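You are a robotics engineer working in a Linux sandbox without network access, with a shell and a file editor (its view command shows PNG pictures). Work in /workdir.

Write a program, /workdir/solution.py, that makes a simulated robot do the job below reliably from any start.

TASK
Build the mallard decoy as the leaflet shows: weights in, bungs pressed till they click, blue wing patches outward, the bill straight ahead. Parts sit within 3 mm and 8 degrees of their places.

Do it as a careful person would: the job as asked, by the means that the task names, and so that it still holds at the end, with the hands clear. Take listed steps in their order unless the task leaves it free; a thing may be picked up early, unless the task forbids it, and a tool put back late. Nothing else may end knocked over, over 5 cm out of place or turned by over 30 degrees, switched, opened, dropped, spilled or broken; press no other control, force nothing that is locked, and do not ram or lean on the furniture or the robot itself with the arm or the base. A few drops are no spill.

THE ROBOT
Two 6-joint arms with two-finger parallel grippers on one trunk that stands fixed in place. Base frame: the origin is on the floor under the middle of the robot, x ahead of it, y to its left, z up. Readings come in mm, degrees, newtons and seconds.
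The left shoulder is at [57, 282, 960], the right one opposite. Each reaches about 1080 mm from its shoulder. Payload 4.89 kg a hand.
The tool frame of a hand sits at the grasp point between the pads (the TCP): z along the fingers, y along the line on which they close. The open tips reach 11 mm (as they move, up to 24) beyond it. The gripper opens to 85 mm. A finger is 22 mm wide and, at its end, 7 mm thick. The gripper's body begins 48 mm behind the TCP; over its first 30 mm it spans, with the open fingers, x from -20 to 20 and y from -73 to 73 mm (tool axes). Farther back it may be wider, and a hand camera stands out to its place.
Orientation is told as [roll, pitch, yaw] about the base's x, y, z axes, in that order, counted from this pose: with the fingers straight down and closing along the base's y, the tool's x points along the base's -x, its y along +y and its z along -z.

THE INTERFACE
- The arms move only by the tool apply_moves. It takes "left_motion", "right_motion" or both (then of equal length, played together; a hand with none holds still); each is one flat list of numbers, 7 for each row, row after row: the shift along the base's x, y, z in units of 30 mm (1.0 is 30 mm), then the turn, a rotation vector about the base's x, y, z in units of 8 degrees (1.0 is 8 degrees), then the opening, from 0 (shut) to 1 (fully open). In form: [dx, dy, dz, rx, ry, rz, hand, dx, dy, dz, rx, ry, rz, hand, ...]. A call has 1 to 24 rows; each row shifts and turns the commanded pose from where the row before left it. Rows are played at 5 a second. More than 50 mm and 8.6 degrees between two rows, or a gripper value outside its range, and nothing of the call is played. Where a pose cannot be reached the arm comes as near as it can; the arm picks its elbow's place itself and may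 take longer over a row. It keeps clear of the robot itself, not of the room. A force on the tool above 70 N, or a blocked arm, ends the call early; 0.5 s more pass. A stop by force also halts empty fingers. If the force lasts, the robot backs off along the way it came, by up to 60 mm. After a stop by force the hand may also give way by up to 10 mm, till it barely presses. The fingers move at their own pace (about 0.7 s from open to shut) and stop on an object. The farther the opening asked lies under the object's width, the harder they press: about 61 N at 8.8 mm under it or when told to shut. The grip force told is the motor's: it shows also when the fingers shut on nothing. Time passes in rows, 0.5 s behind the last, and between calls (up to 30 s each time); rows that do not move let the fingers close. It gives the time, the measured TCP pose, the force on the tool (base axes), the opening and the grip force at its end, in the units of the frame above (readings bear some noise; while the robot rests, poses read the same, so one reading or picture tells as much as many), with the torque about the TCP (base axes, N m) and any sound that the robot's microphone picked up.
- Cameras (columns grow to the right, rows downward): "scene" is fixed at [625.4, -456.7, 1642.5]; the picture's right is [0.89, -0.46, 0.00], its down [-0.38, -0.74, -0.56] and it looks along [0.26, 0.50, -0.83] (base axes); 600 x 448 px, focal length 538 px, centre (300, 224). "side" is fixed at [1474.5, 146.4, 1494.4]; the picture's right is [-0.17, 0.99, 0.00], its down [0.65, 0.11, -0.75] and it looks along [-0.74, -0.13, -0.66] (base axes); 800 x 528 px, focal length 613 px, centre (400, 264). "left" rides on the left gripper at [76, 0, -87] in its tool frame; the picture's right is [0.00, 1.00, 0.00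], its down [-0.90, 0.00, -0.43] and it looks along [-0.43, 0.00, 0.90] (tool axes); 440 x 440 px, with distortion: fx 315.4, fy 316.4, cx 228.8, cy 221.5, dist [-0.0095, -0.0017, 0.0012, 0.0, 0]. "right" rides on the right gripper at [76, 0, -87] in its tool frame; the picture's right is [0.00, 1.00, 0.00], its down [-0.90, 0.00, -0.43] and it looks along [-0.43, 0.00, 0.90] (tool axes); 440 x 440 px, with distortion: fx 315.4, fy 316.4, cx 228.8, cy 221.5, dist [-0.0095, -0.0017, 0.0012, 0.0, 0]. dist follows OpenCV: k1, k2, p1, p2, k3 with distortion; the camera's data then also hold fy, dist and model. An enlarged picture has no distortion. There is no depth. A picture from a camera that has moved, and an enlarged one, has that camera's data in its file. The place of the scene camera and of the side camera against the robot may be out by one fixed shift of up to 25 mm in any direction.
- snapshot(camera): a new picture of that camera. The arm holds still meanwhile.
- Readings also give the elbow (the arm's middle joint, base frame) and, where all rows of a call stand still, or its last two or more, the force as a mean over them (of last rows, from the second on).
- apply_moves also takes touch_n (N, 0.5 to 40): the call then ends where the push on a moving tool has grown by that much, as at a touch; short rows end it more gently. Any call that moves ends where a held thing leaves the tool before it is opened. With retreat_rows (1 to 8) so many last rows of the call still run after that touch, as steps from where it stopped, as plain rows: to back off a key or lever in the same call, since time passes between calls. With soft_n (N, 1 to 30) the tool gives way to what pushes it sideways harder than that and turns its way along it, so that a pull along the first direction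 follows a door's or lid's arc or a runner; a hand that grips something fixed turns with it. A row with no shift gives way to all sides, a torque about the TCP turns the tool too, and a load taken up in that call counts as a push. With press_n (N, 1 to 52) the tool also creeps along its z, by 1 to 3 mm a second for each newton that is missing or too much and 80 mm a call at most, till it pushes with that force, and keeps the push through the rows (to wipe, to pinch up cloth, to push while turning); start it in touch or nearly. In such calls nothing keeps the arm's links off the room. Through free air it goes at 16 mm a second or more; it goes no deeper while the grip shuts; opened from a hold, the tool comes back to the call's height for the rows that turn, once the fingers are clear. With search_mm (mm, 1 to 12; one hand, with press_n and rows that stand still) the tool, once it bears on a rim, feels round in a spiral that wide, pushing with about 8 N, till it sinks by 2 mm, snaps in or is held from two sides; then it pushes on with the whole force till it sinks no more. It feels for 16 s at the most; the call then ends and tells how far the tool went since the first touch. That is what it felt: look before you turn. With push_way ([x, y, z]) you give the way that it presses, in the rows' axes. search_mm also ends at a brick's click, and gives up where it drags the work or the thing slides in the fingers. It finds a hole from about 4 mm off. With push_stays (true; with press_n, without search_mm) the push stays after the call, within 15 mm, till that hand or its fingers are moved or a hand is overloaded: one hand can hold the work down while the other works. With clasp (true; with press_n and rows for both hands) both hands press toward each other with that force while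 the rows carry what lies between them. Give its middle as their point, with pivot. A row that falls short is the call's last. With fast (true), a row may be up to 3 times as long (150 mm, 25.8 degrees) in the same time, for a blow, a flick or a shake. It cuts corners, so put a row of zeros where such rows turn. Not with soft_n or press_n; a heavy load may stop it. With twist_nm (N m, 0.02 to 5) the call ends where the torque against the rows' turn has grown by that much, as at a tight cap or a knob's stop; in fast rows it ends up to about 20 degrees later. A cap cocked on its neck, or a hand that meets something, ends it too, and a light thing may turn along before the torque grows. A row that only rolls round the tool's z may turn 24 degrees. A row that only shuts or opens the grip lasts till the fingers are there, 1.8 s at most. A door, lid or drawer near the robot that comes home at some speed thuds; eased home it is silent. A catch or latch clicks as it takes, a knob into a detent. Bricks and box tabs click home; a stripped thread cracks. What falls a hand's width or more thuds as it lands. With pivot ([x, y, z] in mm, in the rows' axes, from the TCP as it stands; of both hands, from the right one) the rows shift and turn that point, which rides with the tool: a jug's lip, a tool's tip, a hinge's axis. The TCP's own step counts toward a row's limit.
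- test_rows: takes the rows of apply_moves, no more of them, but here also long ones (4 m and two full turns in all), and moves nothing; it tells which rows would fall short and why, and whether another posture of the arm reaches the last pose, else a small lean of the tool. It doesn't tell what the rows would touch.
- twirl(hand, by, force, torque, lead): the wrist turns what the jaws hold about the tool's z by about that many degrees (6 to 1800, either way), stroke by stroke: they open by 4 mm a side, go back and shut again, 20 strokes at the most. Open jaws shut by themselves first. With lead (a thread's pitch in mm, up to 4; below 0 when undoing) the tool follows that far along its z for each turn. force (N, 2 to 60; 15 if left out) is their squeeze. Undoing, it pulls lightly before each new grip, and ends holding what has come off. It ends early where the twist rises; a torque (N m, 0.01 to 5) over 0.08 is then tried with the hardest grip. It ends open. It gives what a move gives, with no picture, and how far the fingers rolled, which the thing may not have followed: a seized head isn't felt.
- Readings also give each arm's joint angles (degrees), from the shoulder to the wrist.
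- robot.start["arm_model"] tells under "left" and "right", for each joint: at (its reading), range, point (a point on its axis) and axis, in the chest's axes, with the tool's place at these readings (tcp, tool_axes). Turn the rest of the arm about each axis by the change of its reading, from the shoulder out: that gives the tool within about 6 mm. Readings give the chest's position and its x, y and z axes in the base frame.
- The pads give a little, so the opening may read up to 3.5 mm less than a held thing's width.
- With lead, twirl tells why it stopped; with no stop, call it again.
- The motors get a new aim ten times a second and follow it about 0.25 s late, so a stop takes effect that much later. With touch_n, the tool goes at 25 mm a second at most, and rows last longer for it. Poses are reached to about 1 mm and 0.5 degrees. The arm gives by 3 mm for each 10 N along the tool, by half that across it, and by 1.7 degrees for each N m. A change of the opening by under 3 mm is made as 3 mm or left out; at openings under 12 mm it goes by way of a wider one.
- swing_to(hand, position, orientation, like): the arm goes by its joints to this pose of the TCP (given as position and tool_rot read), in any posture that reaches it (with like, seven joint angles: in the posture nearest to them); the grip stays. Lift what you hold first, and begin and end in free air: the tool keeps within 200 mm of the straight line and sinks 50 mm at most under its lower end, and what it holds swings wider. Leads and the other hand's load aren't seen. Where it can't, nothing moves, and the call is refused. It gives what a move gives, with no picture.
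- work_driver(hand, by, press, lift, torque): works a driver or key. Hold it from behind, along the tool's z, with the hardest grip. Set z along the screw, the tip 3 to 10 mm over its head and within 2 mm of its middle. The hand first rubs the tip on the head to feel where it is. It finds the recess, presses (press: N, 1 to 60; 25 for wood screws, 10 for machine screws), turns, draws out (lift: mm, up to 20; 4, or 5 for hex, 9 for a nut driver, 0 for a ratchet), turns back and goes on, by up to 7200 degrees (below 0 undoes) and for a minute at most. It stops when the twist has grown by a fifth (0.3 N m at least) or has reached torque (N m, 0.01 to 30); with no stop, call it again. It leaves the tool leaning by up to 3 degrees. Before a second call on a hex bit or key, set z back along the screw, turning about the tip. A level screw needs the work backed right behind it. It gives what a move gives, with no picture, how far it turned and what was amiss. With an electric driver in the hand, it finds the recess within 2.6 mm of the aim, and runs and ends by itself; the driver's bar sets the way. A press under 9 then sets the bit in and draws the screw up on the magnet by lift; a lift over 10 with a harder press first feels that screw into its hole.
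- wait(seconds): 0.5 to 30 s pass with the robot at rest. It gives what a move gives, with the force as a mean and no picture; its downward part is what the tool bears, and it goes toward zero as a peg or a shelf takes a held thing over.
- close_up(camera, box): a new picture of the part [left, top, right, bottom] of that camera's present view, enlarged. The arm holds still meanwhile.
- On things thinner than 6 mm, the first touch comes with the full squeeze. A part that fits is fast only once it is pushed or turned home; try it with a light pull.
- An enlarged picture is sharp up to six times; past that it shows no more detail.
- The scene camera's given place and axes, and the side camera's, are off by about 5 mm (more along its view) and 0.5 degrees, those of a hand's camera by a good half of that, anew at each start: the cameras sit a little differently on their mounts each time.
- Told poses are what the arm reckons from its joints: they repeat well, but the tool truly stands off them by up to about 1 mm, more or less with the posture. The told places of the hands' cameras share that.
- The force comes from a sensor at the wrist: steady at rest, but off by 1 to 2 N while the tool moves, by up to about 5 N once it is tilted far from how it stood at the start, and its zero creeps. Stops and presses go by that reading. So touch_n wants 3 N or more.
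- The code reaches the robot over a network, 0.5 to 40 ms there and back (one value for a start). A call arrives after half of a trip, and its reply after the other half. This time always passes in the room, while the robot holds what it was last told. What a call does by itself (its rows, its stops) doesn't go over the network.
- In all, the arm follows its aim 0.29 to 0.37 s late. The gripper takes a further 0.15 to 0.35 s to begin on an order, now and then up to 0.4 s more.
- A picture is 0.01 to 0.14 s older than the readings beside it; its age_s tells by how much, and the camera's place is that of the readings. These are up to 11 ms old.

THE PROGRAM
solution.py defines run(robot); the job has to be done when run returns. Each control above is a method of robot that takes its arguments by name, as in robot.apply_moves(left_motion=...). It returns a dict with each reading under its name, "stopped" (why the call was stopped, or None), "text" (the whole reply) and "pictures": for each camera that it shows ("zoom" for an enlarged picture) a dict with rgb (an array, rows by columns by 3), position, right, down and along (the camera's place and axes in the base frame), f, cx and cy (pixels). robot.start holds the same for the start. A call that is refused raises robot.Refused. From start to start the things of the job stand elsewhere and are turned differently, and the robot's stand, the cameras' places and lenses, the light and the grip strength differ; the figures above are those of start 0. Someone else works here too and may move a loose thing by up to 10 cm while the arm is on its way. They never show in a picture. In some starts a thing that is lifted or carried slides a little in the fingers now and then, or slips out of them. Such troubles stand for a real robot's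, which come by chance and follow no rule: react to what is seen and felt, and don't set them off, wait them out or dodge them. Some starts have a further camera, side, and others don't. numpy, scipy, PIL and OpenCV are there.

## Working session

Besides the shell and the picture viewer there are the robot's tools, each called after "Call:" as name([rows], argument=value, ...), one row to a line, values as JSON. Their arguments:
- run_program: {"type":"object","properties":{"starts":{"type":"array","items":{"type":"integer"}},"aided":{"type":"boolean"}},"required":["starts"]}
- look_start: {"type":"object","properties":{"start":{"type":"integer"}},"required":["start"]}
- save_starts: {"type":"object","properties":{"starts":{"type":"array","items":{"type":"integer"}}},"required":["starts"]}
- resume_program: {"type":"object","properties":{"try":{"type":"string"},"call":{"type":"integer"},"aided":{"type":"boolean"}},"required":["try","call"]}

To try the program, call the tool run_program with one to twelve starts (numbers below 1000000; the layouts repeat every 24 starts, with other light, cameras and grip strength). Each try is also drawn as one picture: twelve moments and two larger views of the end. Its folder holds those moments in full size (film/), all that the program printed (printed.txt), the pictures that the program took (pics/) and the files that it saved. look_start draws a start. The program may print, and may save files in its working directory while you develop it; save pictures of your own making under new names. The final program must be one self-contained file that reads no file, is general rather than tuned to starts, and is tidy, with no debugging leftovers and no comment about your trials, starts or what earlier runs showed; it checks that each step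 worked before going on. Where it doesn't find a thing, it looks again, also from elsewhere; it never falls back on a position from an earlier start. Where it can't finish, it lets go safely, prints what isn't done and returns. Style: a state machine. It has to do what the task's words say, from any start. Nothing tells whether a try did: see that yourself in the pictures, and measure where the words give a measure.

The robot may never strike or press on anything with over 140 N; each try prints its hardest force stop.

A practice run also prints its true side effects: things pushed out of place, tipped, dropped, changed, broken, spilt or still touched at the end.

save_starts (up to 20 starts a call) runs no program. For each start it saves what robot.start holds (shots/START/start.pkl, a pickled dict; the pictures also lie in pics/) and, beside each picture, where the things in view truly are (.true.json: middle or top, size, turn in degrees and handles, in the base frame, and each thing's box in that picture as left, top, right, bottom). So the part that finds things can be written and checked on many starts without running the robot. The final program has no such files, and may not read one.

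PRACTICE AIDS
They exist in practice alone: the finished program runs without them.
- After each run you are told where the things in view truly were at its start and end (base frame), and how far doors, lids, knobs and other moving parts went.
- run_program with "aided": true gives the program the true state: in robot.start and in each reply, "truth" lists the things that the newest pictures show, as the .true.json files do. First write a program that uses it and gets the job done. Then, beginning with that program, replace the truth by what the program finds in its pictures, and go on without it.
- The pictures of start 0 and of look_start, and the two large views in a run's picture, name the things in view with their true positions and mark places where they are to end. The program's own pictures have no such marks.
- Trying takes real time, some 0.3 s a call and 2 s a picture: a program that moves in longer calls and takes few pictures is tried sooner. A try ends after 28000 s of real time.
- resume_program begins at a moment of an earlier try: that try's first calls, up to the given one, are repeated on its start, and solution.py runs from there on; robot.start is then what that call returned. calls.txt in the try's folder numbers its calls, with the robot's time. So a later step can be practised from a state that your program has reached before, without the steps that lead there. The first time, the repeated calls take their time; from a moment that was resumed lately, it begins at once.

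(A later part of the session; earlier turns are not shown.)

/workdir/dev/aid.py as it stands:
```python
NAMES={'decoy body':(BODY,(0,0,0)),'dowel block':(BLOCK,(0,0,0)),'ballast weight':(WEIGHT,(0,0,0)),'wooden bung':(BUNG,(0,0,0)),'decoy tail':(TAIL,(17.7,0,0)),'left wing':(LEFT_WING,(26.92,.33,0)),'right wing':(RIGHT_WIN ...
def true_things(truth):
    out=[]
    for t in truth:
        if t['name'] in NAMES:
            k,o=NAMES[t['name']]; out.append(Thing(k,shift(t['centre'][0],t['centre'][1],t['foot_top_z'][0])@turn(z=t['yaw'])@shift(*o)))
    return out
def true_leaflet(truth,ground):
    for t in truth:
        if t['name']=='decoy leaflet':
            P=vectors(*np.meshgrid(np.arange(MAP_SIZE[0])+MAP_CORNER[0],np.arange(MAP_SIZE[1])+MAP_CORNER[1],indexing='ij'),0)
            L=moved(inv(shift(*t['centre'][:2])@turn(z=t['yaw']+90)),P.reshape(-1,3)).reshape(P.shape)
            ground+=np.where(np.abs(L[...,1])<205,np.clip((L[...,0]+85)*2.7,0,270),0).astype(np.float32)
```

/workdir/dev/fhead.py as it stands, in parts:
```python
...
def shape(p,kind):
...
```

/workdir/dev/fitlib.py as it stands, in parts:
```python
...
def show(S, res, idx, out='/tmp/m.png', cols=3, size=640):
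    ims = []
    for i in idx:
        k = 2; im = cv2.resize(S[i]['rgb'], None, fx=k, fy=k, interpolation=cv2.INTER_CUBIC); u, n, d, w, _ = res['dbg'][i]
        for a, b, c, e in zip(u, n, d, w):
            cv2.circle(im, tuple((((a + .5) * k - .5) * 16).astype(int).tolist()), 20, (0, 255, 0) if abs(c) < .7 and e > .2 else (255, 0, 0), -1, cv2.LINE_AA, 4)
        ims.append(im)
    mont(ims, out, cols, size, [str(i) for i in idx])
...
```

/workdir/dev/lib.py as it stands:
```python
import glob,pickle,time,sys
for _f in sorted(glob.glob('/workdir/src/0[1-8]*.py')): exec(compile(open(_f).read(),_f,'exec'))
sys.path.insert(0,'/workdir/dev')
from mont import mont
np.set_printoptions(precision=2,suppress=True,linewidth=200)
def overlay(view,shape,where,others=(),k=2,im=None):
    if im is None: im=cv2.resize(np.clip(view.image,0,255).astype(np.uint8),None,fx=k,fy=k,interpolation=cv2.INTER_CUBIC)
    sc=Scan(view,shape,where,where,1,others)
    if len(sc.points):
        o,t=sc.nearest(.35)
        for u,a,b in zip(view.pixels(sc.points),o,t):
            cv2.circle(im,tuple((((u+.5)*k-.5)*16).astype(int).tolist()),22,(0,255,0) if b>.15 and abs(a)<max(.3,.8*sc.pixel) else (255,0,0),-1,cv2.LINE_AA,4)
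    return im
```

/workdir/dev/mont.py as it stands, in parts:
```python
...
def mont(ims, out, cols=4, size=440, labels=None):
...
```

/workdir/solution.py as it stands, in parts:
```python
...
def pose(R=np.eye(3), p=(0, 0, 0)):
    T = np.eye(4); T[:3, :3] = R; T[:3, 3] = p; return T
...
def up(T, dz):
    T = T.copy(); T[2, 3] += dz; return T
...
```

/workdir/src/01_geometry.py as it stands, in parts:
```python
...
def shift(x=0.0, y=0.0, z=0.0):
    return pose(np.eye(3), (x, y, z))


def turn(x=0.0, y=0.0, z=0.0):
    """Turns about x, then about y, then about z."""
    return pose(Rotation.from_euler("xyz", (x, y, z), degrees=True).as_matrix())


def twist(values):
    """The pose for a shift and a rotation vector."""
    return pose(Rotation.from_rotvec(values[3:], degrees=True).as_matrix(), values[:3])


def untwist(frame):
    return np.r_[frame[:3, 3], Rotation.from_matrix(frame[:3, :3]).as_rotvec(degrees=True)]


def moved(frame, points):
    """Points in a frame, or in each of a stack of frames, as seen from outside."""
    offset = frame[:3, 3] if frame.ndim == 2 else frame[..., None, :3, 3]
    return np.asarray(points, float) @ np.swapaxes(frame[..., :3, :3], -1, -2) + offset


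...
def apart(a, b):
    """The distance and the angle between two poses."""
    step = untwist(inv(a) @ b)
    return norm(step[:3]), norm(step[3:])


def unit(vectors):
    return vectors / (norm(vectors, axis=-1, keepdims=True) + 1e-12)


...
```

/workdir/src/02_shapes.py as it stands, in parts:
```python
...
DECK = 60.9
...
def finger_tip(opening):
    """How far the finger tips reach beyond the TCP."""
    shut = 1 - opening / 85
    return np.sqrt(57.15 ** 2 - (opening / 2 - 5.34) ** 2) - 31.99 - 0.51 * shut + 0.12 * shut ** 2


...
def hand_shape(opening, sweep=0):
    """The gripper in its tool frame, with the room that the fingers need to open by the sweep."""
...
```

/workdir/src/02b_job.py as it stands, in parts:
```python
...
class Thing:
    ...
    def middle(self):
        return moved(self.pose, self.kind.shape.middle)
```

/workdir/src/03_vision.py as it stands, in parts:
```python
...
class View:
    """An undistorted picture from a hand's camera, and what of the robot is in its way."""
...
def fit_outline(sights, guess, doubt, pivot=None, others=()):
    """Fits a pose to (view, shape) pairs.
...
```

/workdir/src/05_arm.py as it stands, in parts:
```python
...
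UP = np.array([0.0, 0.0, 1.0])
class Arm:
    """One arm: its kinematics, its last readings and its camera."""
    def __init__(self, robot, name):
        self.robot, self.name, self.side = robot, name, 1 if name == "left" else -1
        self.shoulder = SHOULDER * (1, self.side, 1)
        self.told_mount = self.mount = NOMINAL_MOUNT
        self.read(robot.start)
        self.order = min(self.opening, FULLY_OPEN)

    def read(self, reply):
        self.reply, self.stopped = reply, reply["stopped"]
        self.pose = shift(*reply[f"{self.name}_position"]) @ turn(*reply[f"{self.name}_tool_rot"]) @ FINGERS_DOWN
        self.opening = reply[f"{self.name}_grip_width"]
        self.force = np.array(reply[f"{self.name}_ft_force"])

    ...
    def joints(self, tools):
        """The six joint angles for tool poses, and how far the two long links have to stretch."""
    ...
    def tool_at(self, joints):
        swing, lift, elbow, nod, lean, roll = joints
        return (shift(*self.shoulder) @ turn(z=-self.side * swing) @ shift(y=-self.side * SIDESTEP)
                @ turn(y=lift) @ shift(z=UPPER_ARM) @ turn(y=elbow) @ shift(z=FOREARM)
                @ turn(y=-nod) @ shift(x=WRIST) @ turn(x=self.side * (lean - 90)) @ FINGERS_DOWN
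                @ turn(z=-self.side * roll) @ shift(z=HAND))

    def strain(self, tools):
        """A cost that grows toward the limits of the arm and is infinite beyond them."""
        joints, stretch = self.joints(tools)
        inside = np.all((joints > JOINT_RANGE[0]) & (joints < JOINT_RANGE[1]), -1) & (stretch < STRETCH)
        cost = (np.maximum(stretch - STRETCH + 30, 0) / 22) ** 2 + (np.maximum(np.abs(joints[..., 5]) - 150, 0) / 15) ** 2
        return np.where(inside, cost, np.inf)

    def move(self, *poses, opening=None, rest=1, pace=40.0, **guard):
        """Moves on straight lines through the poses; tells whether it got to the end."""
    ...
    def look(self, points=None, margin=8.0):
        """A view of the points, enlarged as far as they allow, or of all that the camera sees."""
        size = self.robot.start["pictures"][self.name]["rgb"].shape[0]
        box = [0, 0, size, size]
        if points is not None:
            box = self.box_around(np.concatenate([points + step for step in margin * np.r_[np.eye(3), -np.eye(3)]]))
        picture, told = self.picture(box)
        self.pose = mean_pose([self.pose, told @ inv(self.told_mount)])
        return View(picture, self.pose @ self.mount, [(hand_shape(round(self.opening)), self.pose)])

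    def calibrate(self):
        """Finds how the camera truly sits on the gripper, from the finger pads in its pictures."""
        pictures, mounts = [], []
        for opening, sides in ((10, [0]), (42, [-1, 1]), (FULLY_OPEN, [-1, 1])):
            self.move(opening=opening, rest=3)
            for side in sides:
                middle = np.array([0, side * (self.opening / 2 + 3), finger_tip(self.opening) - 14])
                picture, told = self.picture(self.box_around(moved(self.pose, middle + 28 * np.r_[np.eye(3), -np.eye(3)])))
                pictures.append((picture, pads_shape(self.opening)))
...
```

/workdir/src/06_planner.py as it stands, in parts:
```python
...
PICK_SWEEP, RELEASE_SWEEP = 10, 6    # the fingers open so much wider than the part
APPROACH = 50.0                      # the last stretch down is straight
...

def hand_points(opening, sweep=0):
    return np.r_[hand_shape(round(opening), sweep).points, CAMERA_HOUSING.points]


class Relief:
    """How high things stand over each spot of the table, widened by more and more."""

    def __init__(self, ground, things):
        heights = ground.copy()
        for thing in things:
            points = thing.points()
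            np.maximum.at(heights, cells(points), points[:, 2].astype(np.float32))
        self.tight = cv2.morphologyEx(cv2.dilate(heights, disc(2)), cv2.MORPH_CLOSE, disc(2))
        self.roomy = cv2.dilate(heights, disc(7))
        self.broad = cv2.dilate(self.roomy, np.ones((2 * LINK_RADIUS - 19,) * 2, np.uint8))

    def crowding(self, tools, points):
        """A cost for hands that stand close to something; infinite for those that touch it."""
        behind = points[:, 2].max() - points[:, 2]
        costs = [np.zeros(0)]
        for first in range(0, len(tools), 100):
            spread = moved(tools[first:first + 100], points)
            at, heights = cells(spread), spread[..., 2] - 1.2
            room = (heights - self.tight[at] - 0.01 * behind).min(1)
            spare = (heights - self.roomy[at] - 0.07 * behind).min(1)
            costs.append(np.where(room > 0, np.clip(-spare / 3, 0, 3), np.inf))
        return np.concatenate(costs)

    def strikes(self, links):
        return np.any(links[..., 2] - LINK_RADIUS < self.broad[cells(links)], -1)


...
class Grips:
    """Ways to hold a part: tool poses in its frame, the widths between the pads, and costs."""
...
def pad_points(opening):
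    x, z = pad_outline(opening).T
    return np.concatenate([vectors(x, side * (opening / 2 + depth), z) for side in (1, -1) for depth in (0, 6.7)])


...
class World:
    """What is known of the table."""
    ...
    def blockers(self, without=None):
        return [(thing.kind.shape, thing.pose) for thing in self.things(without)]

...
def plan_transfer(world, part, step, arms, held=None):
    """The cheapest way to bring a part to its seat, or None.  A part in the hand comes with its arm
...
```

```bash
cd /workdir; cat dev/e4.py; python3 - <<'EOF'
import pickle
d=pickle.load(open('runs/007_start0/e4.pkl','rb'))
print(type(d),len(d))
r=d[0] if isinstance(d,list) else d
for r in d[:14]: print({k:(v.shape if hasattr(v,'shape') else (len(v) if isinstance(v,(bytes,list)) else v if not isinstance(v,dict) else {a:(b.shape if hasattr(b,'shape') else b) for a,b in v.items()})) for k,v in r.items()})
EOF
cat runs/007_start0/printed.txt | tail -30; cat dev/mont.py
```

```text
def run(robot):
    b = Bot(robot)
    def body():
        r = robot.snapshot(camera='scene'); return [t for t in r['truth'] if t['name'] == 'decoy body'][0]
    for h in SIDE:
        park(b, 'left' if h == 'right' else 'right')
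        for y in (370, 90):
            c = np.array([860, SIDE[h] * y, 740]); w0 = radial(h, c)
            T = aim(c, 450, w0 + SIDE[h] * 165, 25.5, w0 + SIDE[h] * 165 - 180); print(ik(h, T), T[:3, 3])
            via(b, h, T)
            b.shot(h, tag='survey'); b.shot(h, [0, 0, 440, 440], tag='survey1')
            for u in (0, 200):
                for v in (0, 200): b.shot(h, [u, v, u + 240, v + 240], tag='tile')
            if y == 370: fingers(b, h)
        t = body(); c = np.array(t['centre']) + [0, 0, 25]; w0 = radial(h, c); views = []
        for yaw in (165, 110, 55, 0, -55, -110, -165):
            for tilt, way, upa, dist in [(25, w0, 8, 230), (8, w0, 10, 200), (40, w0, 8, 210)][:3 if abs(yaw) > 100 else 2]:
                T = aim(c, dist, w0 + SIDE[h] * yaw, tilt, way, upa)
                if okpose(h, T) and T[2, 3] > 860: views.append(T)
        for T in views:
            jmove(b, h, T, still=3)
            b.shot(h, boxof(T, c, 110), tag='decoy body'); b.shots[-1]['true'] = [t for t in b.shots[-1]['truth'] if t['name'] == 'decoy body'][0]
        print(len(views))
    b.save('e4.pkl')
<class 'list'> 63
{'position': (3,), 'right': (3,), 'down': (3,), 'along': (3,), 'f': 315.4, 'cx': 228.8, 'cy': 221.5, 'fy': 316.4, 'dist': (5,), 'model': 'radial', 'age_s': 0.127, 'rgb': (440, 440, 3), 'cam': 'left', 'tag': 'survey', 'box': None, 'tcp': {'left': (4, 4), 'right': (4, 4)}, 'w': {'left': 85.1, 'right': 85.1}, 'truth': 11}
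{'position': (3,), 'right': (3,), 'down': (3,), 'along': (3,), 'f': 311.6, 'cx': 228.7, 'cy': 222.2, 'age_s': 0.137, 'rgb': (440, 440, 3), 'cam': 'left', 'tag': 'survey1', 'box': 4, 'tcp': {'left': (4, 4), 'right': (4, 4)}, 'w': {'left': 85.1, 'right': 85.1}, 'truth': 11}
{'position': (3,), 'right': (3,), 'down': (3,), 'along': (3,), 'f': 571.6, 'cx': 419.5, 'cy': 406.3, 'age_s': 0.113, 'rgb': (440, 440, 3), 'cam': 'left', 'tag': 'tile', 'box': 4, 'tcp': {'left': (4, 4), 'right': (4, 4)}, 'w': {'left': 85.1, 'right': 85.1}, 'truth': 11}
{'position': (3,), 'right': (3,), 'down': (3,), 'along': (3,), 'f': 572.8, 'cx': 419.5, 'cy': 40.3, 'age_s': 0.11, 'rgb': (440, 440, 3), 'cam': 'left', 'tag': 'tile', 'box': 4, 'tcp': {'left': (4, 4), 'right': (4, 4)}, 'w': {'left': 85.1, 'right': 85.1}, 'truth': 11}
{'position': (3,), 'right': (3,), 'down': (3,), 'along': (3,), 'f': 571.4, 'cx': 52.5, 'cy': 406.0, 'age_s': 0.11, 'rgb': (440, 440, 3), 'cam': 'left', 'tag': 'tile', 'box': 4, 'tcp': {'left': (4, 4), 'right': (4, 4)}, 'w': {'left': 85.1, 'right': 85.1}, 'truth': 11}
{'position': (3,), 'right': (3,), 'down': (3,), 'along': (3,), 'f': 573.8, 'cx': 52.4, 'cy': 40.2, 'age_s': 0.13, 'rgb': (440, 440, 3), 'cam': 'left', 'tag': 'tile', 'box': 4, 'tcp': {'left': (4, 4), 'right': (4, 4)}, 'w': {'left': 85.1, 'right': 85.1}, 'truth': 11}
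{'position': (3,), 'right': (3,), 'down': (3,), 'along': (3,), 'f': 875.7, 'cx': 592.0, 'cy': -46.9, 'age_s': 0.116, 'rgb': (440, 440, 3), 'cam': 'left', 'tag': 'finger', 'box': 4, 'tcp': {'left': (4, 4), 'right': (4, 4)}, 'w': {'left': 85.1, 'right': 85.1}, 'truth': 11}
{'position': (3,), 'right': (3,), 'down': (3,), 'along': (3,), 'f': 876.1, 'cx': -147.9, 'cy': -47.1, 'age_s': 0.126, 'rgb': (440, 440, 3), 'cam': 'left', 'tag': 'finger', 'box': 4, 'tcp': {'left': (4, 4), 'right': (4, 4)}, 'w': {'left': 85.1, 'right': 85.1}, 'truth': 11}
{'position': (3,), 'right': (3,), 'down': (3,), 'along': (3,), 'f': 961.1, 'cx': 417.9, 'cy': -5.2, 'age_s': 0.11, 'rgb': (440, 440, 3), 'cam': 'left', 'tag': 'finger', 'box': 4, 'tcp': {'left': (4, 4), 'right': (4, 4)}, 'w': {'left': 42.4, 'right': 85.1}, 'truth': 11}
{'position': (3,), 'right': (3,), 'down': (3,), 'along': (3,), 'f': 967.9, 'cx': 23.8, 'cy': -6.8, 'age_s': 0.12, 'rgb': (440, 440, 3), 'cam': 'left', 'tag': 'finger', 'box': 4, 'tcp': {'left': (4, 4), 'right': (4, 4)}, 'w': {'left': 42.4, 'right': 85.1}, 'truth': 11}
{'position': (3,), 'right': (3,), 'down': (3,), 'along': (3,), 'f': 982.8, 'cx': 220.8, 'cy': 2.4, 'age_s': 0.105, 'rgb': (440, 440, 3), 'cam': 'left', 'tag': 'finger', 'box': 4, 'tcp': {'left': (4, 4), 'right': (4, 4)}, 'w': {'left': 10.4, 'right': 85.1}, 'truth': 11}
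{'position': (3,), 'right': (3,), 'down': (3,), 'along': (3,), 'f': 315.4, 'cx': 228.8, 'cy': 221.5, 'fy': 316.4, 'dist': (5,), 'model': 'radial', 'age_s': 0.12, 'rgb': (440, 440, 3), 'cam': 'left', 'tag': 'survey', 'box': None, 'tcp': {'left': (4, 4), 'right': (4, 4)}, 'w': {'left': 85.1, 'right': 85.1}, 'truth': 13}
{'position': (3,), 'right': (3,), 'down': (3,), 'along': (3,), 'f': 311.6, 'cx': 228.7, 'cy': 222.2, 'age_s': 0.13, 'rgb': (440, 440, 3), 'cam': 'left', 'tag': 'survey1', 'box': 4, 'tcp': {'left': (4, 4), 'right': (4, 4)}, 'w': {'left': 85.1, 'right': 85.1}, 'truth': 13}
{'position': (3,), 'right': (3,), 'down': (3,), 'along': (3,), 'f': 571.6, 'cx': 419.5, 'cy': 406.3, 'age_s': 0.106, 'rgb': (440, 440, 3), 'cam': 'left', 'tag': 'tile', 'box': 4, 'tcp': {'left': (4, 4), 'right': (4, 4)}, 'w': {'left': 85.1, 'right': 85.1}, 'truth': 13}
(array([ -9.11,  25.09,   0.  ,  78.07, 127.55,  82.33, 163.59]), np.float64(634.9555034870127)) [ 828.88  374.9  1078.54]
(array([ 10.72,  34.24,   0.  ,  63.93, 122.6 ,  82.44, 163.85]), np.float64(693.3494545288715)) [ 832.32  105.03 1078.54]
18
(array([ -9.11,  25.09,   0.  ,  78.07, 127.55,  82.33, 163.59]), np.float64(634.9555034870127)) [ 828.88 -374.9  1078.54]
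(array([ 10.72,  34.24,   0.  ,  63.93, 122.6 ,  82.44, 163.85]), np.float64(693.3494545288715)) [ 832.32 -105.03 1078.54]
11
import sys, cv2, numpy as np
def mont(ims, out, cols=4, size=440, labels=None):
    t=[]
    for i,im in enumerate(ims):
        if isinstance(im,str): lab=im.split('/')[-1]; im=cv2.imread(im)
        else: lab=labels[i] if labels else str(i); im=np.ascontiguousarray(im[...,::-1]) if im.ndim==3 else cv2.cvtColor(im,cv2.COLOR_GRAY2BGR)
        k=size/max(im.shape[:2]); im=cv2.resize(im,None,fx=k,fy=k,interpolation=cv2.INTER_AREA if k<1 else cv2.INTER_CUBIC)
        c=np.zeros((size,size,3),np.uint8); c[:im.shape[0],:im.shape[1]]=im[:size,:size]; cv2.putText(c,lab,(3,14),0,.45,(0,255,255),1); t.append(c)
    while len(t)%cols: t.append(t[0]*0)
    cv2.imwrite(out,np.vstack([np.hstack(t[i:i+cols]) for i in range(0,len(t),cols)]))
if __name__=='__main__':
    mont(sys.argv[3:],'/tmp/m.png',int(sys.argv[1]),int(sys.argv[2]))
```

```bash
cd /workdir; python3 - <<'EOF'
p='src/05_arm.py'; s=open(p).read()
s=s.replace('''        self.told_mount = self.mount = NOMINAL_MOUNT
''','''        self.told_mount = self.mount = NOMINAL_MOUNT
        self.parking = shift(450, 450 * self.side, 1080) @ FINGERS_DOWN
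        self.load = None    # the part in the fingers, posed in the tool frame
''')
s=s.replace('''        return View(picture, self.pose @ self.mount, [(hand_shape(round(self.opening)), self.pose)])
''','''        return View(picture, self.pose @ self.mount, [(hand_shape(round(self.opening)), self.pose)])

    def carried(self):
        return Thing(self.load.kind, self.pose @ self.load.pose)

    def points(self):
        """The hand and its load, in the tool frame."""
        hand = hand_points(max(self.opening, self.order))
        return np.r_[hand, self.load.points()] if self.load else hand
''')
open(p,'w').write(s)
p='src/06_planner.py'; s=open(p).read()
a=s.index("def hand_points"); b=s.index("class Relief")
hp=s[a:b]; s=s[:a]+s[b:]
s+='''

def way_out(tool):
    """Two poses that take open fingers clear of a part: along their pads, then straight up."""
    near = shift(*20 * unit(UP - tool[:3, 1] * tool[2, 1])) @ tool
    return near, shift(z=APPROACH - 20) @ near


def route(world, arm, goal):
    """Poses that lead the hand and its load over everything on the table to the goal."""
    relief, ceiling, points = world.relief(), world.ceiling(), arm.points()

    def clear(tool):
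        return np.isfinite(arm.strain(tool) + relief.crowding(tool[None], points)[0])

    def raised(tool):
        tool = shift(z=max(ceiling - moved(tool, points)[:, 2].min(), 0)) @ tool
        inward = shift(*5 * unit((arm.shoulder - tool[:3, 3]) * (1, 1, 0)))
        for _ in range(60):
            if clear(tool):
                break
            tool = inward @ tool
        return tool

    step = untwist(inv(arm.pose) @ goal)
    straight = [arm.pose @ twist(step * share) for share in (0.25, 0.5, 0.75)]
    if norm(step[:3]) < 40 and norm(step[3:]) < 20 and all(map(clear, straight)):
        return [goal]
    first, last = (arm.joints(raised(tool))[0] for tool in (arm.pose, goal))
    count = int(np.abs(last - first).max() / 7) + 2
    return [raised(arm.tool_at(joints)) for joints in np.linspace(first, last, count)] + [goal]
'''
open(p,'w').write(s)
p='src/02_shapes.py'; s=open(p).read()
s=s.rstrip('\n')+'\n\n\n'+hp.rstrip('\n')+'\n'
open(p,'w').write(s)
EOF
cat > src/07_machine.py <<'EOF'


# ---------------------------------------------------------------------------------- the state machine

class State(Enum):
    CALIBRATE = auto()
    SURVEY = auto()
    PLAN = auto()
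    FETCH = auto()
    GRASP = auto()
    CARRY = auto()
    ALIGN = auto()
    SEAT = auto()
    SET_DOWN = auto()
    PRESS = auto()
    CHECK = auto()
    FINISH = auto()
    GIVE_UP = auto()
    END = auto()


MOST_VISITS = 12    # to any one state within one step
GIVE = 0.3          # the arm gives by so many mm for each N along the tool
SQUARE_ON = pose([[0, -1, 0], [-1, 0, 0], [0, 0, -1]])    # a camera that looks straight down


class Builder:
    """Each state is the method of its name, and returns the next state."""

    def __init__(self, robot):
        self.robot = robot
        self.arms = [Arm(robot, "left"), Arm(robot, "right")]
        self.world = World(740.0)
        self.steps = list(STEPS)
        self.job = None
        self.visits = Counter()

    def run(self):
        state = State.CALIBRATE
        while state is not State.END:
            self.visits[len(self.steps), state] += 1
            if self.visits[len(self.steps), state] > MOST_VISITS:
                state = State.GIVE_UP
            note(f"== {state.name} {self.steps[0].kind.name if self.steps else ''}", self)  # dev
            state = getattr(self, state.name.lower())()

    # ------------------------------------------------------------------ moves and looks

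    def travel(self, arm, goal, opening=None):
        for other in self.arms:
            if other is not arm and apart(other.pose, other.parking)[0] > 20:
                other.move(*route(self.world, other, other.parking))
        return arm.move(*route(self.world, arm, goal), opening=opening, rest=2)

    def let_go(self):
        """Opens the fingers and takes them clear; returns the part as it was left."""
        arm = self.job.arm
        part, arm.load = arm.carried(), None
        arm.move(opening=arm.opening + RELEASE_SWEEP, rest=2)
        arm.move(*way_out(arm.pose), pace=15, rest=2)
        return part

    def lower(self, arm, goal, force=6):
        """Goes gently toward the goal until the tool bears on something; returns the push."""
        before = arm.force[2]
        arm.move(goal, pace=3, touch_n=force, rest=0)
        arm.move(rest=2)
        note(f"lower: {arm.stopped} force {arm.force} off {(arm.pose - goal)[:3, 3]}")  # dev
        return arm.force[2] - before

    def measure_load(self, arm, view):
        """Fits the held part, also where it has slid in the fingers; tells whether it is there."""
        part = arm.carried()
        pivot = arm.pose @ shift(z=finger_tip(arm.opening) - 6)
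        snug, slid = (fit_outline([(view, part.kind.shape)], part.pose, doubt, pivot)
                      for doubt in ((0.5, 0.4, 0.5, 1.0, 1.0, 1.5), (3, 0.5, 3, 3, 10, 4)))
        fit = slid if slid.support > snug.support + 0.1 else snug
        note(f"load: snug {snug.support:.2f} {untwist(inv(pivot) @ snug.pose @ inv(part.pose) @ pivot)} slid {slid.support:.2f} {untwist(inv(pivot) @ slid.pose @ inv(part.pose) @ pivot)} n {fit.count}", view=view, fit=(part.kind, fit.pose))  # dev
        arm.load.pose = inv(arm.pose) @ fit.pose
        return fit.support > 0.3

    def measure_body(self, arm, view, doubt):
        body = self.world.body
        others = self.world.blockers(body) + ([(arm.load.kind.shape, arm.carried().pose)] if arm.load else [])
        pivot = body.pose @ self.steps[0].seat(DECK)
        fit = fit_outline([(view, BODY.shape)], body.pose, (doubt, doubt, 1, 0.15, 0.15, doubt / 2), pivot, others)
        note(f"body: {fit.support:.2f} n {fit.count} {untwist(inv(pivot) @ fit.pose @ inv(body.pose) @ pivot)}", view=view, fit=(BODY, fit.pose, others))  # dev
        if fit.support > 0.45:
            body.pose = fit.pose
        return fit.support > 0.45

    def look_at_seat(self, arm, reach):
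        around_seat = moved(self.world.body.pose @ self.steps[0].seat(DECK), reach * np.r_[np.eye(3)[:2], -np.eye(3)[:2]])
        return arm.look(np.r_[around_seat, arm.carried().points()] if arm.load else around_seat)

    def over_seat(self, height):
        """The tool pose that holds the load over its seat, its underside at this height."""
        arm = self.job.arm
        held = inv(self.world.body.pose) @ arm.carried().pose
        heading = np.degrees(np.arctan2(held[1, 0], held[0, 0])) if arm.load.kind.is_round else 0
        return self.world.body.pose @ self.steps[0].seat(height) @ turn(z=heading) @ inv(arm.load.pose)

    def load_height(self):
        return (inv(self.world.body.pose) @ self.job.arm.carried().pose)[2, 3]

    # ------------------------------------------------------------------ states

    def calibrate(self):
        for arm in self.arms:
            ok = arm.calibrate()
            note(f"calibrated {ok} {untwist(inv(arm.told_mount) @ arm.mount)} told {untwist(inv(NOMINAL_MOUNT) @ arm.told_mount)}")  # dev
        return State.SURVEY

    def survey(self):
        views = []
        for arm in self.arms:
            for y, heading in ((400, -8), (230, -18), (60, -30)):
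                camera = shift(860, arm.side * y, 1190) @ turn(z=arm.side * heading) @ SQUARE_ON
                self.travel(arm, camera @ inv(arm.mount))
                views.append(arm.look())
                note("survey", view=views[-1])  # dev
        aided_survey(self)  # dev
        return State.CARRY if self.job and self.job.arm.load else State.PLAN

    def plan(self):
        if not self.steps:
            return State.FINISH
        step = self.steps[0]
        plans = [plan_transfer(self.world, part, step, self.arms) for part in self.world.loose if part.kind is step.kind]
        plans = [plan for plan in plans if plan]
        if not plans:
            return State.SURVEY
        self.job = min(plans, key=lambda plan: plan.cost)
        note(f"plan {self.job.arm.name} final {self.job.final} cost {self.job.cost:.1f} part {untwist(self.job.part.pose)} grip {untwist(self.job.grip @ inv(FINGERS_DOWN))}")  # dev
        return State.FETCH

    def fetch(self):
        arm, part = self.job.arm, self.job.part
        self.travel(arm, way_out(part.pose @ self.job.grip)[1], self.job.width + PICK_SWEEP)
        view = arm.look(part.points(), margin=14)
        doubt = (5, 5, 1.5, 0.2, 0.2, 0 if part.kind.is_round else 5)
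        fit = fit_outline([(view, part.kind.shape)], part.pose, doubt, shift(*part.middle()), self.world.blockers(part))
        note(f"fetch: {fit.support:.2f} n {fit.count} {untwist(inv(part.pose) @ fit.pose)}", view=view, fit=(part.kind, fit.pose, self.world.blockers(part)))  # dev
        if fit.support < 0.45:
            return State.SURVEY
        distance, angle = apart(part.pose, fit.pose)
        part.pose = fit.pose
        return State.PLAN if distance > 4 or angle > 4 else State.GRASP

    def grasp(self):
        arm, part = self.job.arm, self.job.part
        tool = part.pose @ self.job.grip
        near, hover = way_out(tool)
        if arm.move(hover, near, tool, pace=10, touch_n=6, rest=2):
            note(f"at grasp: off {untwist(inv(tool) @ arm.pose)} force {arm.force}")  # dev
            grip = inv(part.pose) @ arm.pose
            arm.move(opening=0)
            note(f"shut: {arm.opening} of {self.job.width:.1f} force {arm.force} {untwist(inv(tool) @ arm.pose)}")  # dev
            if abs(arm.opening - self.job.width) < 3.5:
                self.world.loose.remove(part)
                arm.load = Thing(part.kind, inv(grip))
                arm.move(shift(z=APPROACH) @ arm.pose, pace=15, rest=2)
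                return State.CARRY
            arm.move(opening=self.job.width + PICK_SWEEP)
        note(f"grasp failed: {arm.stopped}")  # dev
        arm.move(*way_out(arm.pose), pace=15)
        return State.PLAN

    def holds(self, arm):
        if arm.opening < self.job.width - 6:
            note(f"LOST: {arm.opening} {arm.reply['text']}")  # dev
            arm.load = None
        return arm.load is not None

    def carry(self):
        arm, step = self.job.arm, self.steps[0]
        if not self.holds(arm):
            return State.SURVEY
        self.measure_load(arm, arm.look(arm.carried().points()))
        grip = Grips(inv(arm.load.pose)[None], np.array([arm.opening]), np.zeros(1))
        plan = plan_transfer(self.world, arm.carried(), step, self.arms, (arm, grip)) or self.job
        self.job = plan
        lift = step.meets - step.let_go + 35 if plan.final else 35
        self.travel(arm, shift(z=lift) @ plan.goal @ plan.grip)
        note(f"carried: {arm.stopped} {arm.opening}")  # dev
        if not self.holds(arm):
            return State.SURVEY
        return State.ALIGN if plan.final else State.SET_DOWN

    def align(self):
        arm, step = self.job.arm, self.steps[0]
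        if not self.measure_body(arm, arm.look(), 4):
            return State.SURVEY
        for _ in range(3):
            arm.move(self.over_seat(step.meets + 7), pace=15, rest=2)
            if not self.holds(arm):
                return State.SURVEY
            view = self.look_at_seat(arm, 45)
            self.measure_load(arm, view)
            if not self.measure_body(arm, view, 1.5):
                return State.SURVEY
            distance, angle = apart(arm.pose, self.over_seat(step.meets + 7))
            note(f"align off {distance:.2f} {angle:.2f}")  # dev
            if distance < 1.5 and angle < 2:
                break
        return State.SEAT

    def seat(self):
        arm, step = self.job.arm, self.steps[0]
        arm.move(self.over_seat(step.meets + 3), rest=2)
        push = self.lower(arm, self.over_seat(step.let_go - 2))
        note(f"seat: push {push:.1f} height {self.load_height() - DECK:.2f} want {step.let_go - DECK} {arm.reply['text'][-150:]}")  # dev
        view = self.look_at_seat(arm, 45)
        self.measure_load(arm, view)
        self.measure_body(arm, view, 1.5)
        note(f"seated at {untwist(inv(self.world.body.pose @ step.seat(DECK)) @ arm.carried().pose)}")  # dev
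        if self.load_height() > step.meets - 2.5:
            arm.move(shift(z=20) @ arm.pose, pace=10)
            return State.ALIGN
        if push > 2:
            arm.move(shift(z=GIVE * (push - 2)) @ arm.pose)
        self.let_go()
        self.world.seated[step] = step.seat()
        return State.PRESS if step.kind is BUNG else State.CHECK

    def set_down(self):
        arm = self.job.arm
        self.measure_load(arm, arm.look(arm.carried().points()))
        tool = self.job.goal @ inv(arm.load.pose)
        arm.move(shift(z=5) @ tool, pace=15, rest=2)
        push = self.lower(arm, shift(z=-2.5) @ tool, 4)
        if push > 2:
            arm.move(shift(z=GIVE * (push - 2)) @ arm.pose)
        self.world.loose.append(self.let_go())
        return State.PLAN

    def press(self):
        arm, step = self.job.arm, self.steps[0]
        top = moved(self.world.body.pose @ step.seat(), (0, 0, step.kind.shape.points[:, 2].max()))
        pads = moved(arm.pose, pad_points(0))
        tip = pads[pads[:, 2] < pads[:, 2].min() + 0.5].mean(0)
        tool = shift(*(top - tip)) @ arm.pose
        arm.move(opening=0)
        arm.move(shift(z=12) @ tool, pace=15, rest=2)
        self.lower(arm, shift(z=-1) @ tool, 5)
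        for force in (20, 35, 50):  # dev
            arm.move(rest=6, press_n=force, push_way=[0, 0, -1])
            note(f"press {force}: {arm.force} off {(arm.pose - tool)[:3, 3]} {arm.reply['text']}")  # dev
        arm.move(shift(z=40) @ tool, pace=15, opening=45, rest=3)
        return State.CHECK

    def check(self):
        arm, step = self.job.arm, self.steps[0]
        part = Thing(step.kind, self.world.body.pose @ step.seat())
        del self.world.seated[step]
        view = self.look_at_seat(arm, 70)
        self.world.seated[step] = step.seat()
        self.measure_body(arm, view, 1.5)
        del self.world.seated[step]
        part.pose = self.world.body.pose @ step.seat()
        fit = fit_outline([(view, step.kind.shape)], part.pose, (1, 1, 3, 1, 1, 0 if step.kind.is_round else 2), None, self.world.blockers())
        note(f"check: {fit.support:.2f} n {fit.count} {untwist(inv(part.pose) @ fit.pose)}", view=view, fit=(part.kind, fit.pose, self.world.blockers()))  # dev
        self.world.seated[step] = step.seat()
        self.steps.pop(0)
        return State.PLAN

    def finish(self):
        for arm in self.arms:
            self.travel(arm, arm.parking)
        print("The decoy is built.")
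        return State.END

    def give_up(self):
        print("Not done:", ", ".join(step.kind.name for step in self.steps))
        return State.END


def run(robot):
    Builder(robot).run()
EOF
cat > dev/hooks.py <<'EOF'


# dev hooks
import pickle, time, traceback
np.set_printoptions(precision=2, suppress=True, linewidth=200)
RECORDS, LAST = [], {'truth': [], 'calls': 0, 'time': 0, 'all': {}}
class Spy:
    def __init__(s, robot): s.r = robot; s.start = robot.start; s.Refused = robot.Refused
    def __getattr__(s, name):
        def call(**k):
            r = getattr(s.r, name)(**k); LAST['calls'] += 1; LAST['time'] = r.get('time_s', LAST['time'])
            if r.get('pictures'): LAST['truth'] = r.get('truth') or []; LAST['picture'] = list(r['pictures'].values())[0]
            if r.get('stopped') and 'as much as was asked' not in r['stopped']: print('      !! stopped:', r['stopped'])
            for line in r['text'].split('\n'):
                if any(w in line.lower() for w in ('sound', 'click', 'thud', 'heard')): print('      ~~', line[:300])
            return r
        return call
def note(text, builder=None, view=None, fit=None):
    if builder: text += f"   [call {LAST['calls']} t {LAST['time']} cpu {time.process_time():.0f}]"
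    if view is not None:
        p = LAST['picture']
        RECORDS.append(dict(text=text, call=LAST['calls'], png=cv2.imencode('.png', p['rgb'])[1], f=p['f'], cx=p['cx'], cy=p['cy'], camera=view.camera, tool=view.in_the_way[0][1],
            opening=[a.opening for a in LAST['builder'].arms if np.allclose(a.pose, view.in_the_way[0][1], atol=30)][0], truth=LAST['truth'],
            fit=fit and (fit[0].name, fit[1], [([k.name for k in ALL if k.shape is s][0], w) for s, w in (fit[2] if len(fit) > 2 else [])])))
        text = f"#{len(RECORDS) - 1} " + text
    print(text if builder else '    ' + text, flush=True)
ALL = (BODY, BLOCK, WEIGHT, BUNG, TAIL, LEFT_WING, RIGHT_WING, DOWEL, RING, HEAD)
def aided_survey(b):
    seen = []
    for r in RECORDS[-6:][::-1]:
        for t in r['truth']:
            if not any(t['name'] == o['name'] and norm(np.subtract(t['centre'], o['centre'])) < 5 for o in seen): seen.append(t)
    for t in seen:
        if t['tilt'] > 3: print('    TILTED', t)
    things = true_things(seen); w = b.world
    w.body = [t for t in things if t.kind is BODY][0]
    w.loose = [t for t in things if t.kind is not BODY and t.pose[2, 3] < 750 and (t.kind is BLOCK or any(s.kind is t.kind for s in b.steps))]
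    w.ground[:] = 740; true_leaflet(seen, w.ground)
def run(robot):
    b = LAST['builder'] = Builder(Spy(robot))
    try: b.run()
    except Exception: traceback.print_exc(); print(traceback.format_exc())
    finally: pickle.dump(RECORDS, open('records.pkl', 'wb'))
EOF
cat > dev/build.sh <<'EOF'
#!/bin/bash
cd /workdir
if [ "$1" = final ]; then cat src/0*.py | grep -v '# dev$' > solution.py; else cat src/0*.py dev/aid.py dev/hooks.py $2 > solution.py; fi
python3 -c "compile(open('solution.py').read(),'s','exec')" && wc -l solution.py
EOF
chmod +x dev/build.sh; dev/build.sh; ls src
```

```text
1291 solution.py
01_geometry.py
02_shapes.py
02b_job.py
03_vision.py
05_arm.py
06_planner.py
07_machine.py
```

Call:
run_program(starts=[5], aided=true)

```text
start 5: the program ran to its end; ended at 224 s after 172 calls; force stops 0; side effects: dc bung0 is still touched; picture: runs/008_start5/film.png
truly, at the start (base frame, mm): decoy body middle [854.0, 1.0, 775.0], turned -94.0 degrees; ballast weight middle [776.0, 363.0, 755.0], turned -20.0 degrees; left wing middle [724.0, -391.0, 754.0], turned 14.0 degrees; ballast weight middle [967.0, 152.0, 755.0], turned 119.0 degrees; right wing middle [872.0, -260.0, 754.0], turned 85.0 degrees; decoy tail middle [874.0, 205.0, 756.0], turned -162.0 degrees; neck dowel middle [702.0, -149.0, 771.0], turned -91.0 degrees; neck ring middle [728.0, 182.0, 744.0], turned -139.0 degrees; decoy head middle [682.0, -236.0, 772.0], turned -157.0 degrees; wooden bung middle [876.0, 283.0, 749.0], turned -153.0 degrees; wooden bung middle [965.0, 202.0, 749.0], turned 54.0 degrees; dowel block middle [702.0, -149.0, 750.0], turned -91.0 degrees
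truly, at the end (base frame, mm): decoy body middle [855.0, 1.0, 775.0], turned -94.0 degrees; ballast weight middle [884.0, -17.0, 775.0], turned -4.0 degrees; left wing middle [724.0, -391.0, 754.0], turned 14.0 degrees; ballast weight middle [822.0, -13.0, 775.0], turned 26.0 degrees; right wing middle [872.0, -260.0, 754.0], turned 85.0 degrees; decoy tail middle [874.0, 205.0, 756.0], turned -162.0 degrees; neck dowel middle [702.0, -149.0, 771.0], turned -91.0 degrees; neck ring middle [728.0, 182.0, 744.0], turned -139.0 degrees; decoy head middle [682.0, -236.0, 772.0], turned -157.0 degrees; wooden bung middle [884.0, -16.0, 829.0], turned -49.0 degrees; wooden bung middle [965.0, 202.0, 749.0], turned 54.0 degrees; dowel block middle [702.0, -149.0, 750.0], turned -91.0 degrees; decoy leaflet middle [1181.0, 48.0, 873.0], turned -80.0 degrees
 snug 0.95 [-0.06 -0.01  0.11 -0.08 -0.09  0.09] slid 0.95 [-0.08 -0.01  0.14 -0.04 -0.11  0.34] n 477
    #73 body: 1.00 n 52 [ 0.15  0.21 -0.05 -0.01 -0.01 -0.11]
    align off 0.51 0.18
== SEAT bung   [call 151 t 202.8 cpu 18]
    lower: None force [ 0.5  0.1 -0.3] off [-0.1  -0.04  6.71]
    seat: push -0.6 height -1.28 want -6.0 allow a turn about the tool's z of: [160.0, -190.0]
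chest position: [0.2, -0.2, 959.9]
chest axes: [[1.0, 0.0, 0.0], [0.0, 1.0, 0.0], [0.0, 0.0, 1.0]]
    #74 load: snug 0.96 [ 0.01  0.   -0.02  0.09  0.01 -0.11] slid 0.96 [ 0.02  0.01 -0.03  0.07  0.02 -0.24] n 454
    #75 body: 0.98 n 46 [ 0.03  0.09  0.09 -0.01 -0.02  0.14]
    seated at [ 0.08  0.04 -1.48  0.13 -0.1  44.88]
== ALIGN bung   [call 156 t 209.0 cpu 18]
    #76 body: 0.95 n 309 [-0.24 -0.29 -0.06  0.03  0.06 -0.  ]
    #77 load: snug 0.94 [-0.01 -0.   -0.03 -0.09 -0.08  0.02] slid 0.94 [-0.01 -0.   -0.02 -0.08 -0.08  0.05] n 472
    #78 body: 1.00 n 53 [ 0.1   0.1  -0.09 -0.01 -0.   -0.12]
    align off 0.36 0.22
== SEAT bung   [call 159 t 210.4 cpu 18]
    lower: None force [ 0.3  0.5 -0.6] off [ 0.46 -0.11  6.31]
    seat: push -0.9 height -1.69 want -6.0 allow a turn about the tool's z of: [160.0, -190.0]
chest position: [0.2, -0.2, 959.9]
chest axes: [[1.0, 0.0, 0.0], [0.0, 1.0, 0.0], [0.0, 0.0, 1.0]]
    #79 load: snug 0.94 [ 0.08  0.   -0.07  0.13  0.14 -0.02] slid 0.94 [ 0.13 -0.   -0.14  0.23  0.2   0.46] n 453
    #80 body: 1.00 n 48 [ 0.19  0.32  0.09 -0.01 -0.02  0.09]
    seated at [ 0.03 -0.08 -1.71 -0.34  0.08 44.88]
== ALIGN bung   [call 164 t 216.5 cpu 19]
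    #81 body: 0.95 n 316 [-0.29 -0.47  0.05  0.03  0.04  0.02]
    #82 load: snug 0.94 [-0.1   0.    0.1  -0.04 -0.17  0.02] slid 0.94 [-0.13  0.01  0.14 -0.05 -0.2  -0.11] n 472
    #83 body: 1.00 n 52 [ 0.16  0.3  -0.12 -0.02 -0.01 -0.01]
    align off 1.15 0.40
== SEAT bung   [call 167 t 218.0 cpu 19]
    lower: None force [-0.1 -0.2 -0.2] off [ 0.06 -0.12  6.57]
    seat: push -0.8 height -1.44 want -6.0 allow a turn about the tool's z of: [160.0, -190.0]
chest position: [0.2, -0.2, 959.9]
chest axes: [[1.0, 0.0, 0.0], [0.0, 1.0, 0.0], [0.0, 0.0, 1.0]]
    #84 load: snug 0.96 [ 0.03 -0.01 -0.02 -0.01  0.07 -0.03] slid 0.95 [ 0.05 -0.01 -0.04 -0.    0.07  0.06] n 455
    #85 body: 1.00 n 46 [-0.08  0.18  0.09 -0.01 -0.02  0.02]
    seated at [ 0.   -0.01 -1.57  0.03  0.34 44.87]
== GIVE_UP bung   [call 172 t 224.1 cpu 20]
Not done: bung, bung, tail, left wing, right wing, dowel, ring, head
```

```bash
cd /workdir; cut -c1-220 runs/008_start5/printed.txt | head -90
cat > dev/show.py <<'EOF'
# show.py RUN i j k ... : overlays of records
exec(open('/workdir/dev/lib.py').read())
ALL = {k.name:k for k in (BODY, BLOCK, WEIGHT, BUNG, TAIL, LEFT_WING, RIGHT_WING, DOWEL, RING, HEAD)}
def view_of(r):
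    return View(dict(rgb=cv2.imdecode(r['png'],1),f=r['f'],cx=r['cx'],cy=r['cy']),r['camera'],[(hand_shape(round(r['opening'])),r['tool'])])
def load(run): return pickle.load(open(glob.glob(f'/workdir/runs/*{run}')[-1]+'/records.pkl','rb'))
if __name__=='__main__':
    R=load(sys.argv[1]); ims=[]; labs=[]
    for a in sys.argv[2:]:
        r=R[int(a.rstrip('r'))]; v=view_of(r)
        ims.append(overlay(v,ALL[r['fit'][0]].shape,r['fit'][1],[(ALL[n].shape,w) for n,w in r['fit'][2]]) if r['fit'] and a[-1]!='r' else v.image.astype(np.uint8)); labs.append(a+' '+r['text'][:40])
    mont(ims,'/tmp/m.png',min(len(ims),3 if len(ims) in (5,6,9) else 4),600 if len(ims)<7 else 480,labs)
EOF
python3 dev/show.py 008_start5 6 7 8 10 12 13 74 75
```

```text
== CALIBRATE weight   [call 0 t 0 cpu 1]
    calibrated True [-0.49 -0.65 -2.87 -0.1  -0.07 -0.16] told [ 0.23  0.48 -0.55  0.03  0.05 -0.03]
    calibrated True [ 2.93  2.21  1.03  0.32  0.07 -0.16] told [ 0.02 -0.87  0.32  0.    0.08 -0.04]
== SURVEY weight   [call 16 t 13.0 cpu 3]
    #0 survey
    #1 survey
    #2 survey
    #3 survey
    #4 survey
    #5 survey
== PLAN weight   [call 33 t 50.2 cpu 3]
    plan left final True cost 0.6 part [776. 363. 740.   0.   0. -20.] grip [ -1.81   0.    42.46   0.   -10.     0.  ]
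== FETCH weight   [call 33 t 50.2 cpu 5]
    #6 fetch: 0.88 n 290 [-0.36  0.87 -0.93 -0.02  0.04 -0.  ]
== GRASP weight   [call 37 t 64.7 cpu 5]
    at grasp: off [ 0.13  0.19 -0.29  0.26  0.06 -0.09] force [0.2 0.2 0.7]
    shut: 17.6 of 17.5 force [0.  0.3 0.5] [ 0.11  0.19 -0.39  0.26  0.06 -0.09]
== CARRY weight   [call 40 t 71.7 cpu 5]
    #7 load: snug 1.00 [-0.06  0.1   0.01 -0.02 -0.17  0.07] slid 1.00 [-0.07  0.1   0.02  0.01 -0.17  0.24] n 222
    carried: None 17.1
== ALIGN weight   [call 42 t 77.3 cpu 5]
    #8 body: 0.97 n 389 [-0.98  0.65 -0.68  0.04  0.01  0.14]
    #9 load: snug 0.88 [ 0.16  0.03  0.06  0.05 -0.3   0.07] slid 0.88 [ 0.18  0.02  0.02  0.11 -0.33  0.4 ] n 215
    #10 body: 1.00 n 70 [ 0.32  0.25  0.03 -0.01 -0.03 -0.  ]
    align off 0.65 0.35
== SEAT weight   [call 45 t 79.0 cpu 6]
    lower: None force [ 0.   0.4 -0.6] off [0.73 0.8  0.72]
    seat: push -0.4 height -15.29 want -14.0 allow a turn about the tool's z of: [170.0, -170.0]
chest position: [0.2, -0.2, 959.9]
chest axes: [[1.0, 0.0, 0.0], [0.0, 1.0, 0.0], [0.0, 0.0, 1.0]]
    #11 load: snug 0.63 [ 0.05  0.01 -0.06 -0.03  0.04  0.01] slid 0.63 [ 0.42  0.01 -0.51 -0.06  0.35  0.28] n 192
    #12 body: 0.97 n 62 [-0.16 -0.12  0.02  0.   -0.02 -0.05]
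    seated at [ -0.39   0.59 -15.3   -0.4    0.02  74.8 ]
== CHECK weight   [call 51 t 87.6 cpu 6]
    #13 body: 0.94 n 218 [ 0.16 -0.29  0.   -0.03 -0.05 -0.12]
    #14 check: 0.00 n 0 [ 0. -0.  0. -0. -0.  0.]
== PLAN weight   [call 52 t 87.6 cpu 6]
    plan left final True cost 0.8 part [967. 152. 740.   0.   0. 119.] grip [   1.97    1.97   42.62  -17.65   -7.31 -134.05]
== FETCH weight   [call 52 t 87.6 cpu 7]
    #15 fetch: 0.89 n 291 [ 0.87 -0.72 -0.95 -0.06  0.05 -0.  ]
== GRASP weight   [call 54 t 91.5 cpu 7]
    at grasp: off [ 0.54  0.08  0.03  0.06 -0.02 -0.2 ] force [-0.1  0.1  0.2]
    shut: 17.6 of 17.5 force [-0.4 -0.1  0. ] [ 0.54  0.08  0.03  0.06 -0.02 -0.2 ]
== CARRY weight   [call 57 t 98.5 cpu 7]
    #16 load: snug 1.00 [ 0.05  0.06 -0.03  0.   -0.09  0.02] slid 0.99 [ 0.06  0.02 -0.05  0.36 -0.11  1.35] n 224
    carried: None 17.6
== ALIGN weight   [call 59 t 103.1 cpu 7]
    #17 body: 0.95 n 305 [-0.22  0.18  0.07  0.    0.05 -0.03]
    #18 load: snug 0.91 [ 0.06  0.01 -0.08 -0.01 -0.01  0.05] slid 0.91 [ 0.09 -0.   -0.13  0.03 -0.03  0.19] n 224
    #19 body: 0.80 n 101 [ 0.2  -0.16 -0.22 -0.02 -0.01 -0.09]
    align off 0.81 0.49
== SEAT weight   [call 62 t 104.8 cpu 7]
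    lower: None force [0.1 0.2 0.2] off [-0.13 -0.73  0.21]
    seat: push 0.5 height -15.77 want -14.0  allow a turn about the tool's z of: [80.0, -260.0]
chest position: [0.2, -0.2, 959.9]
chest axes: [[1.0, 0.0, 0.0], [0.0, 1.0, 0.0], [0.0, 0.0, 1.0]]
    #20 load: snug 0.58 [ 0.03  0.01 -0.02 -0.04 -0.    0.01] slid 0.58 [ 0.2   0.01 -0.23 -0.03  0.12  0.16] n 198
    #21 body: 0.73 n 82 [ 0.2   0.08  0.01 -0.   -0.03  0.01]
    seated at [  0.73  -0.29 -15.84  -0.33  -0.16 120.07]
== CHECK weight   [call 68 t 113.4 cpu 8]
    #22 body: 0.87 n 243 [-0.3   0.05  0.22 -0.01 -0.    0.06]
    #23 check: 0.00 n 0 [ 0.  0.  0.  0. -0.  0.]
== PLAN bung   [call 69 t 113.4 cpu 8]
    plan left final True cost 0.6 part [ 876.  283.  740.   -0.   -0. -153.] grip [-2.39 -0.64 35.71  1.31 -9.94 14.96]
== FETCH bung   [call 69 t 113.4 cpu 9]
    #24 fetch: 0.93 n 627 [-0.42 -1.02 -0.71 -0.02  0.01 -0.  ]
== GRASP bung   [call 71 t 119.5 cpu 10]
    at grasp: off [-0.19 -0.21 -0.27 -0.1   0.08  0.1 ] force [0.3 0.4 0.8]
    shut: 23.5 of 23.8 force [0.3 0.9 0.5] [-0.17 -0.21 -0.18  0.29 -0.22  0.  ]
== CARRY bung   [call 74 t 126.5 cpu 10]
    #25 load: snug 0.90 [-0.08 -0.23 -0.15 -0.22  0.16  0.09] slid 0.90 [-0.07 -0.23 -0.17 -0.26  0.18 -0.02] n 510
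    carried: None 23.5
== ALIGN bung   [call 76 t 132.3 cpu 10]
    #26 body: 0.97 n 365 [-0.1  -0.06  0.    0.03  0.01  0.08]
    #27 load: snug 0.95 [-0.    0.05  0.02 -0.05  0.13  0.02] slid 0.95 [-0.    0.05  0.02 -0.06  0.14 -0.05] n 474
    #28 body: 1.00 n 52 [ 0.08  0.3  -0.03 -0.02 -0.01 -0.06]
    align off 0.24 0.24
== SEAT bung   [call 79 t 134.0 cpu 11]
    lower: None force [-0.3  0.7 -0.9] off [-0.08 -0.03  6.17]
    seat: push -1.3 height -1.83 want -6.0 allow a turn about the tool's z of: [160.0, -190.0]
chest position: [0.2, -0.2, 959.9]
chest axes: [[1.0, 0.0, 0.0], [0.0, 1.0, 0.0], [0.0, 0.0, 1.0]]
    #29 load: snug 0.94 [ 0.09  0.01 -0.13 -0.06  0.07  0.08] slid 0.95 [ 0.16  0.01 -0.24 -0.05  0.15  0.21] n 453
    #30 body: 0.96 n 47 [ 0.05 -0.1  -0.08 -0.01 -0.02  0.1 ]
    seated at [ 0.02 -0.01 -1.68  0.05  0.18 44.87]
== ALIGN bung   [call 84 t 140.2 cpu 11]
    #31 body: 0.94 n 308 [ 0.05 -0.09  0.13  0.04  0.03  0.01]
    #32 load: snug 0.94 [ 0.    0.01 -0.01 -0.06 -0.19 -0.05] slid 0.94 [-0.01  0.01 -0.   -0.1  -0.21 -0.22] n 477
    #33 body: 0.98 n 52 [-0.2  -0.04 -0.09 -0.01 -0.01 -0.13]
    align off 0.62 0.18
```

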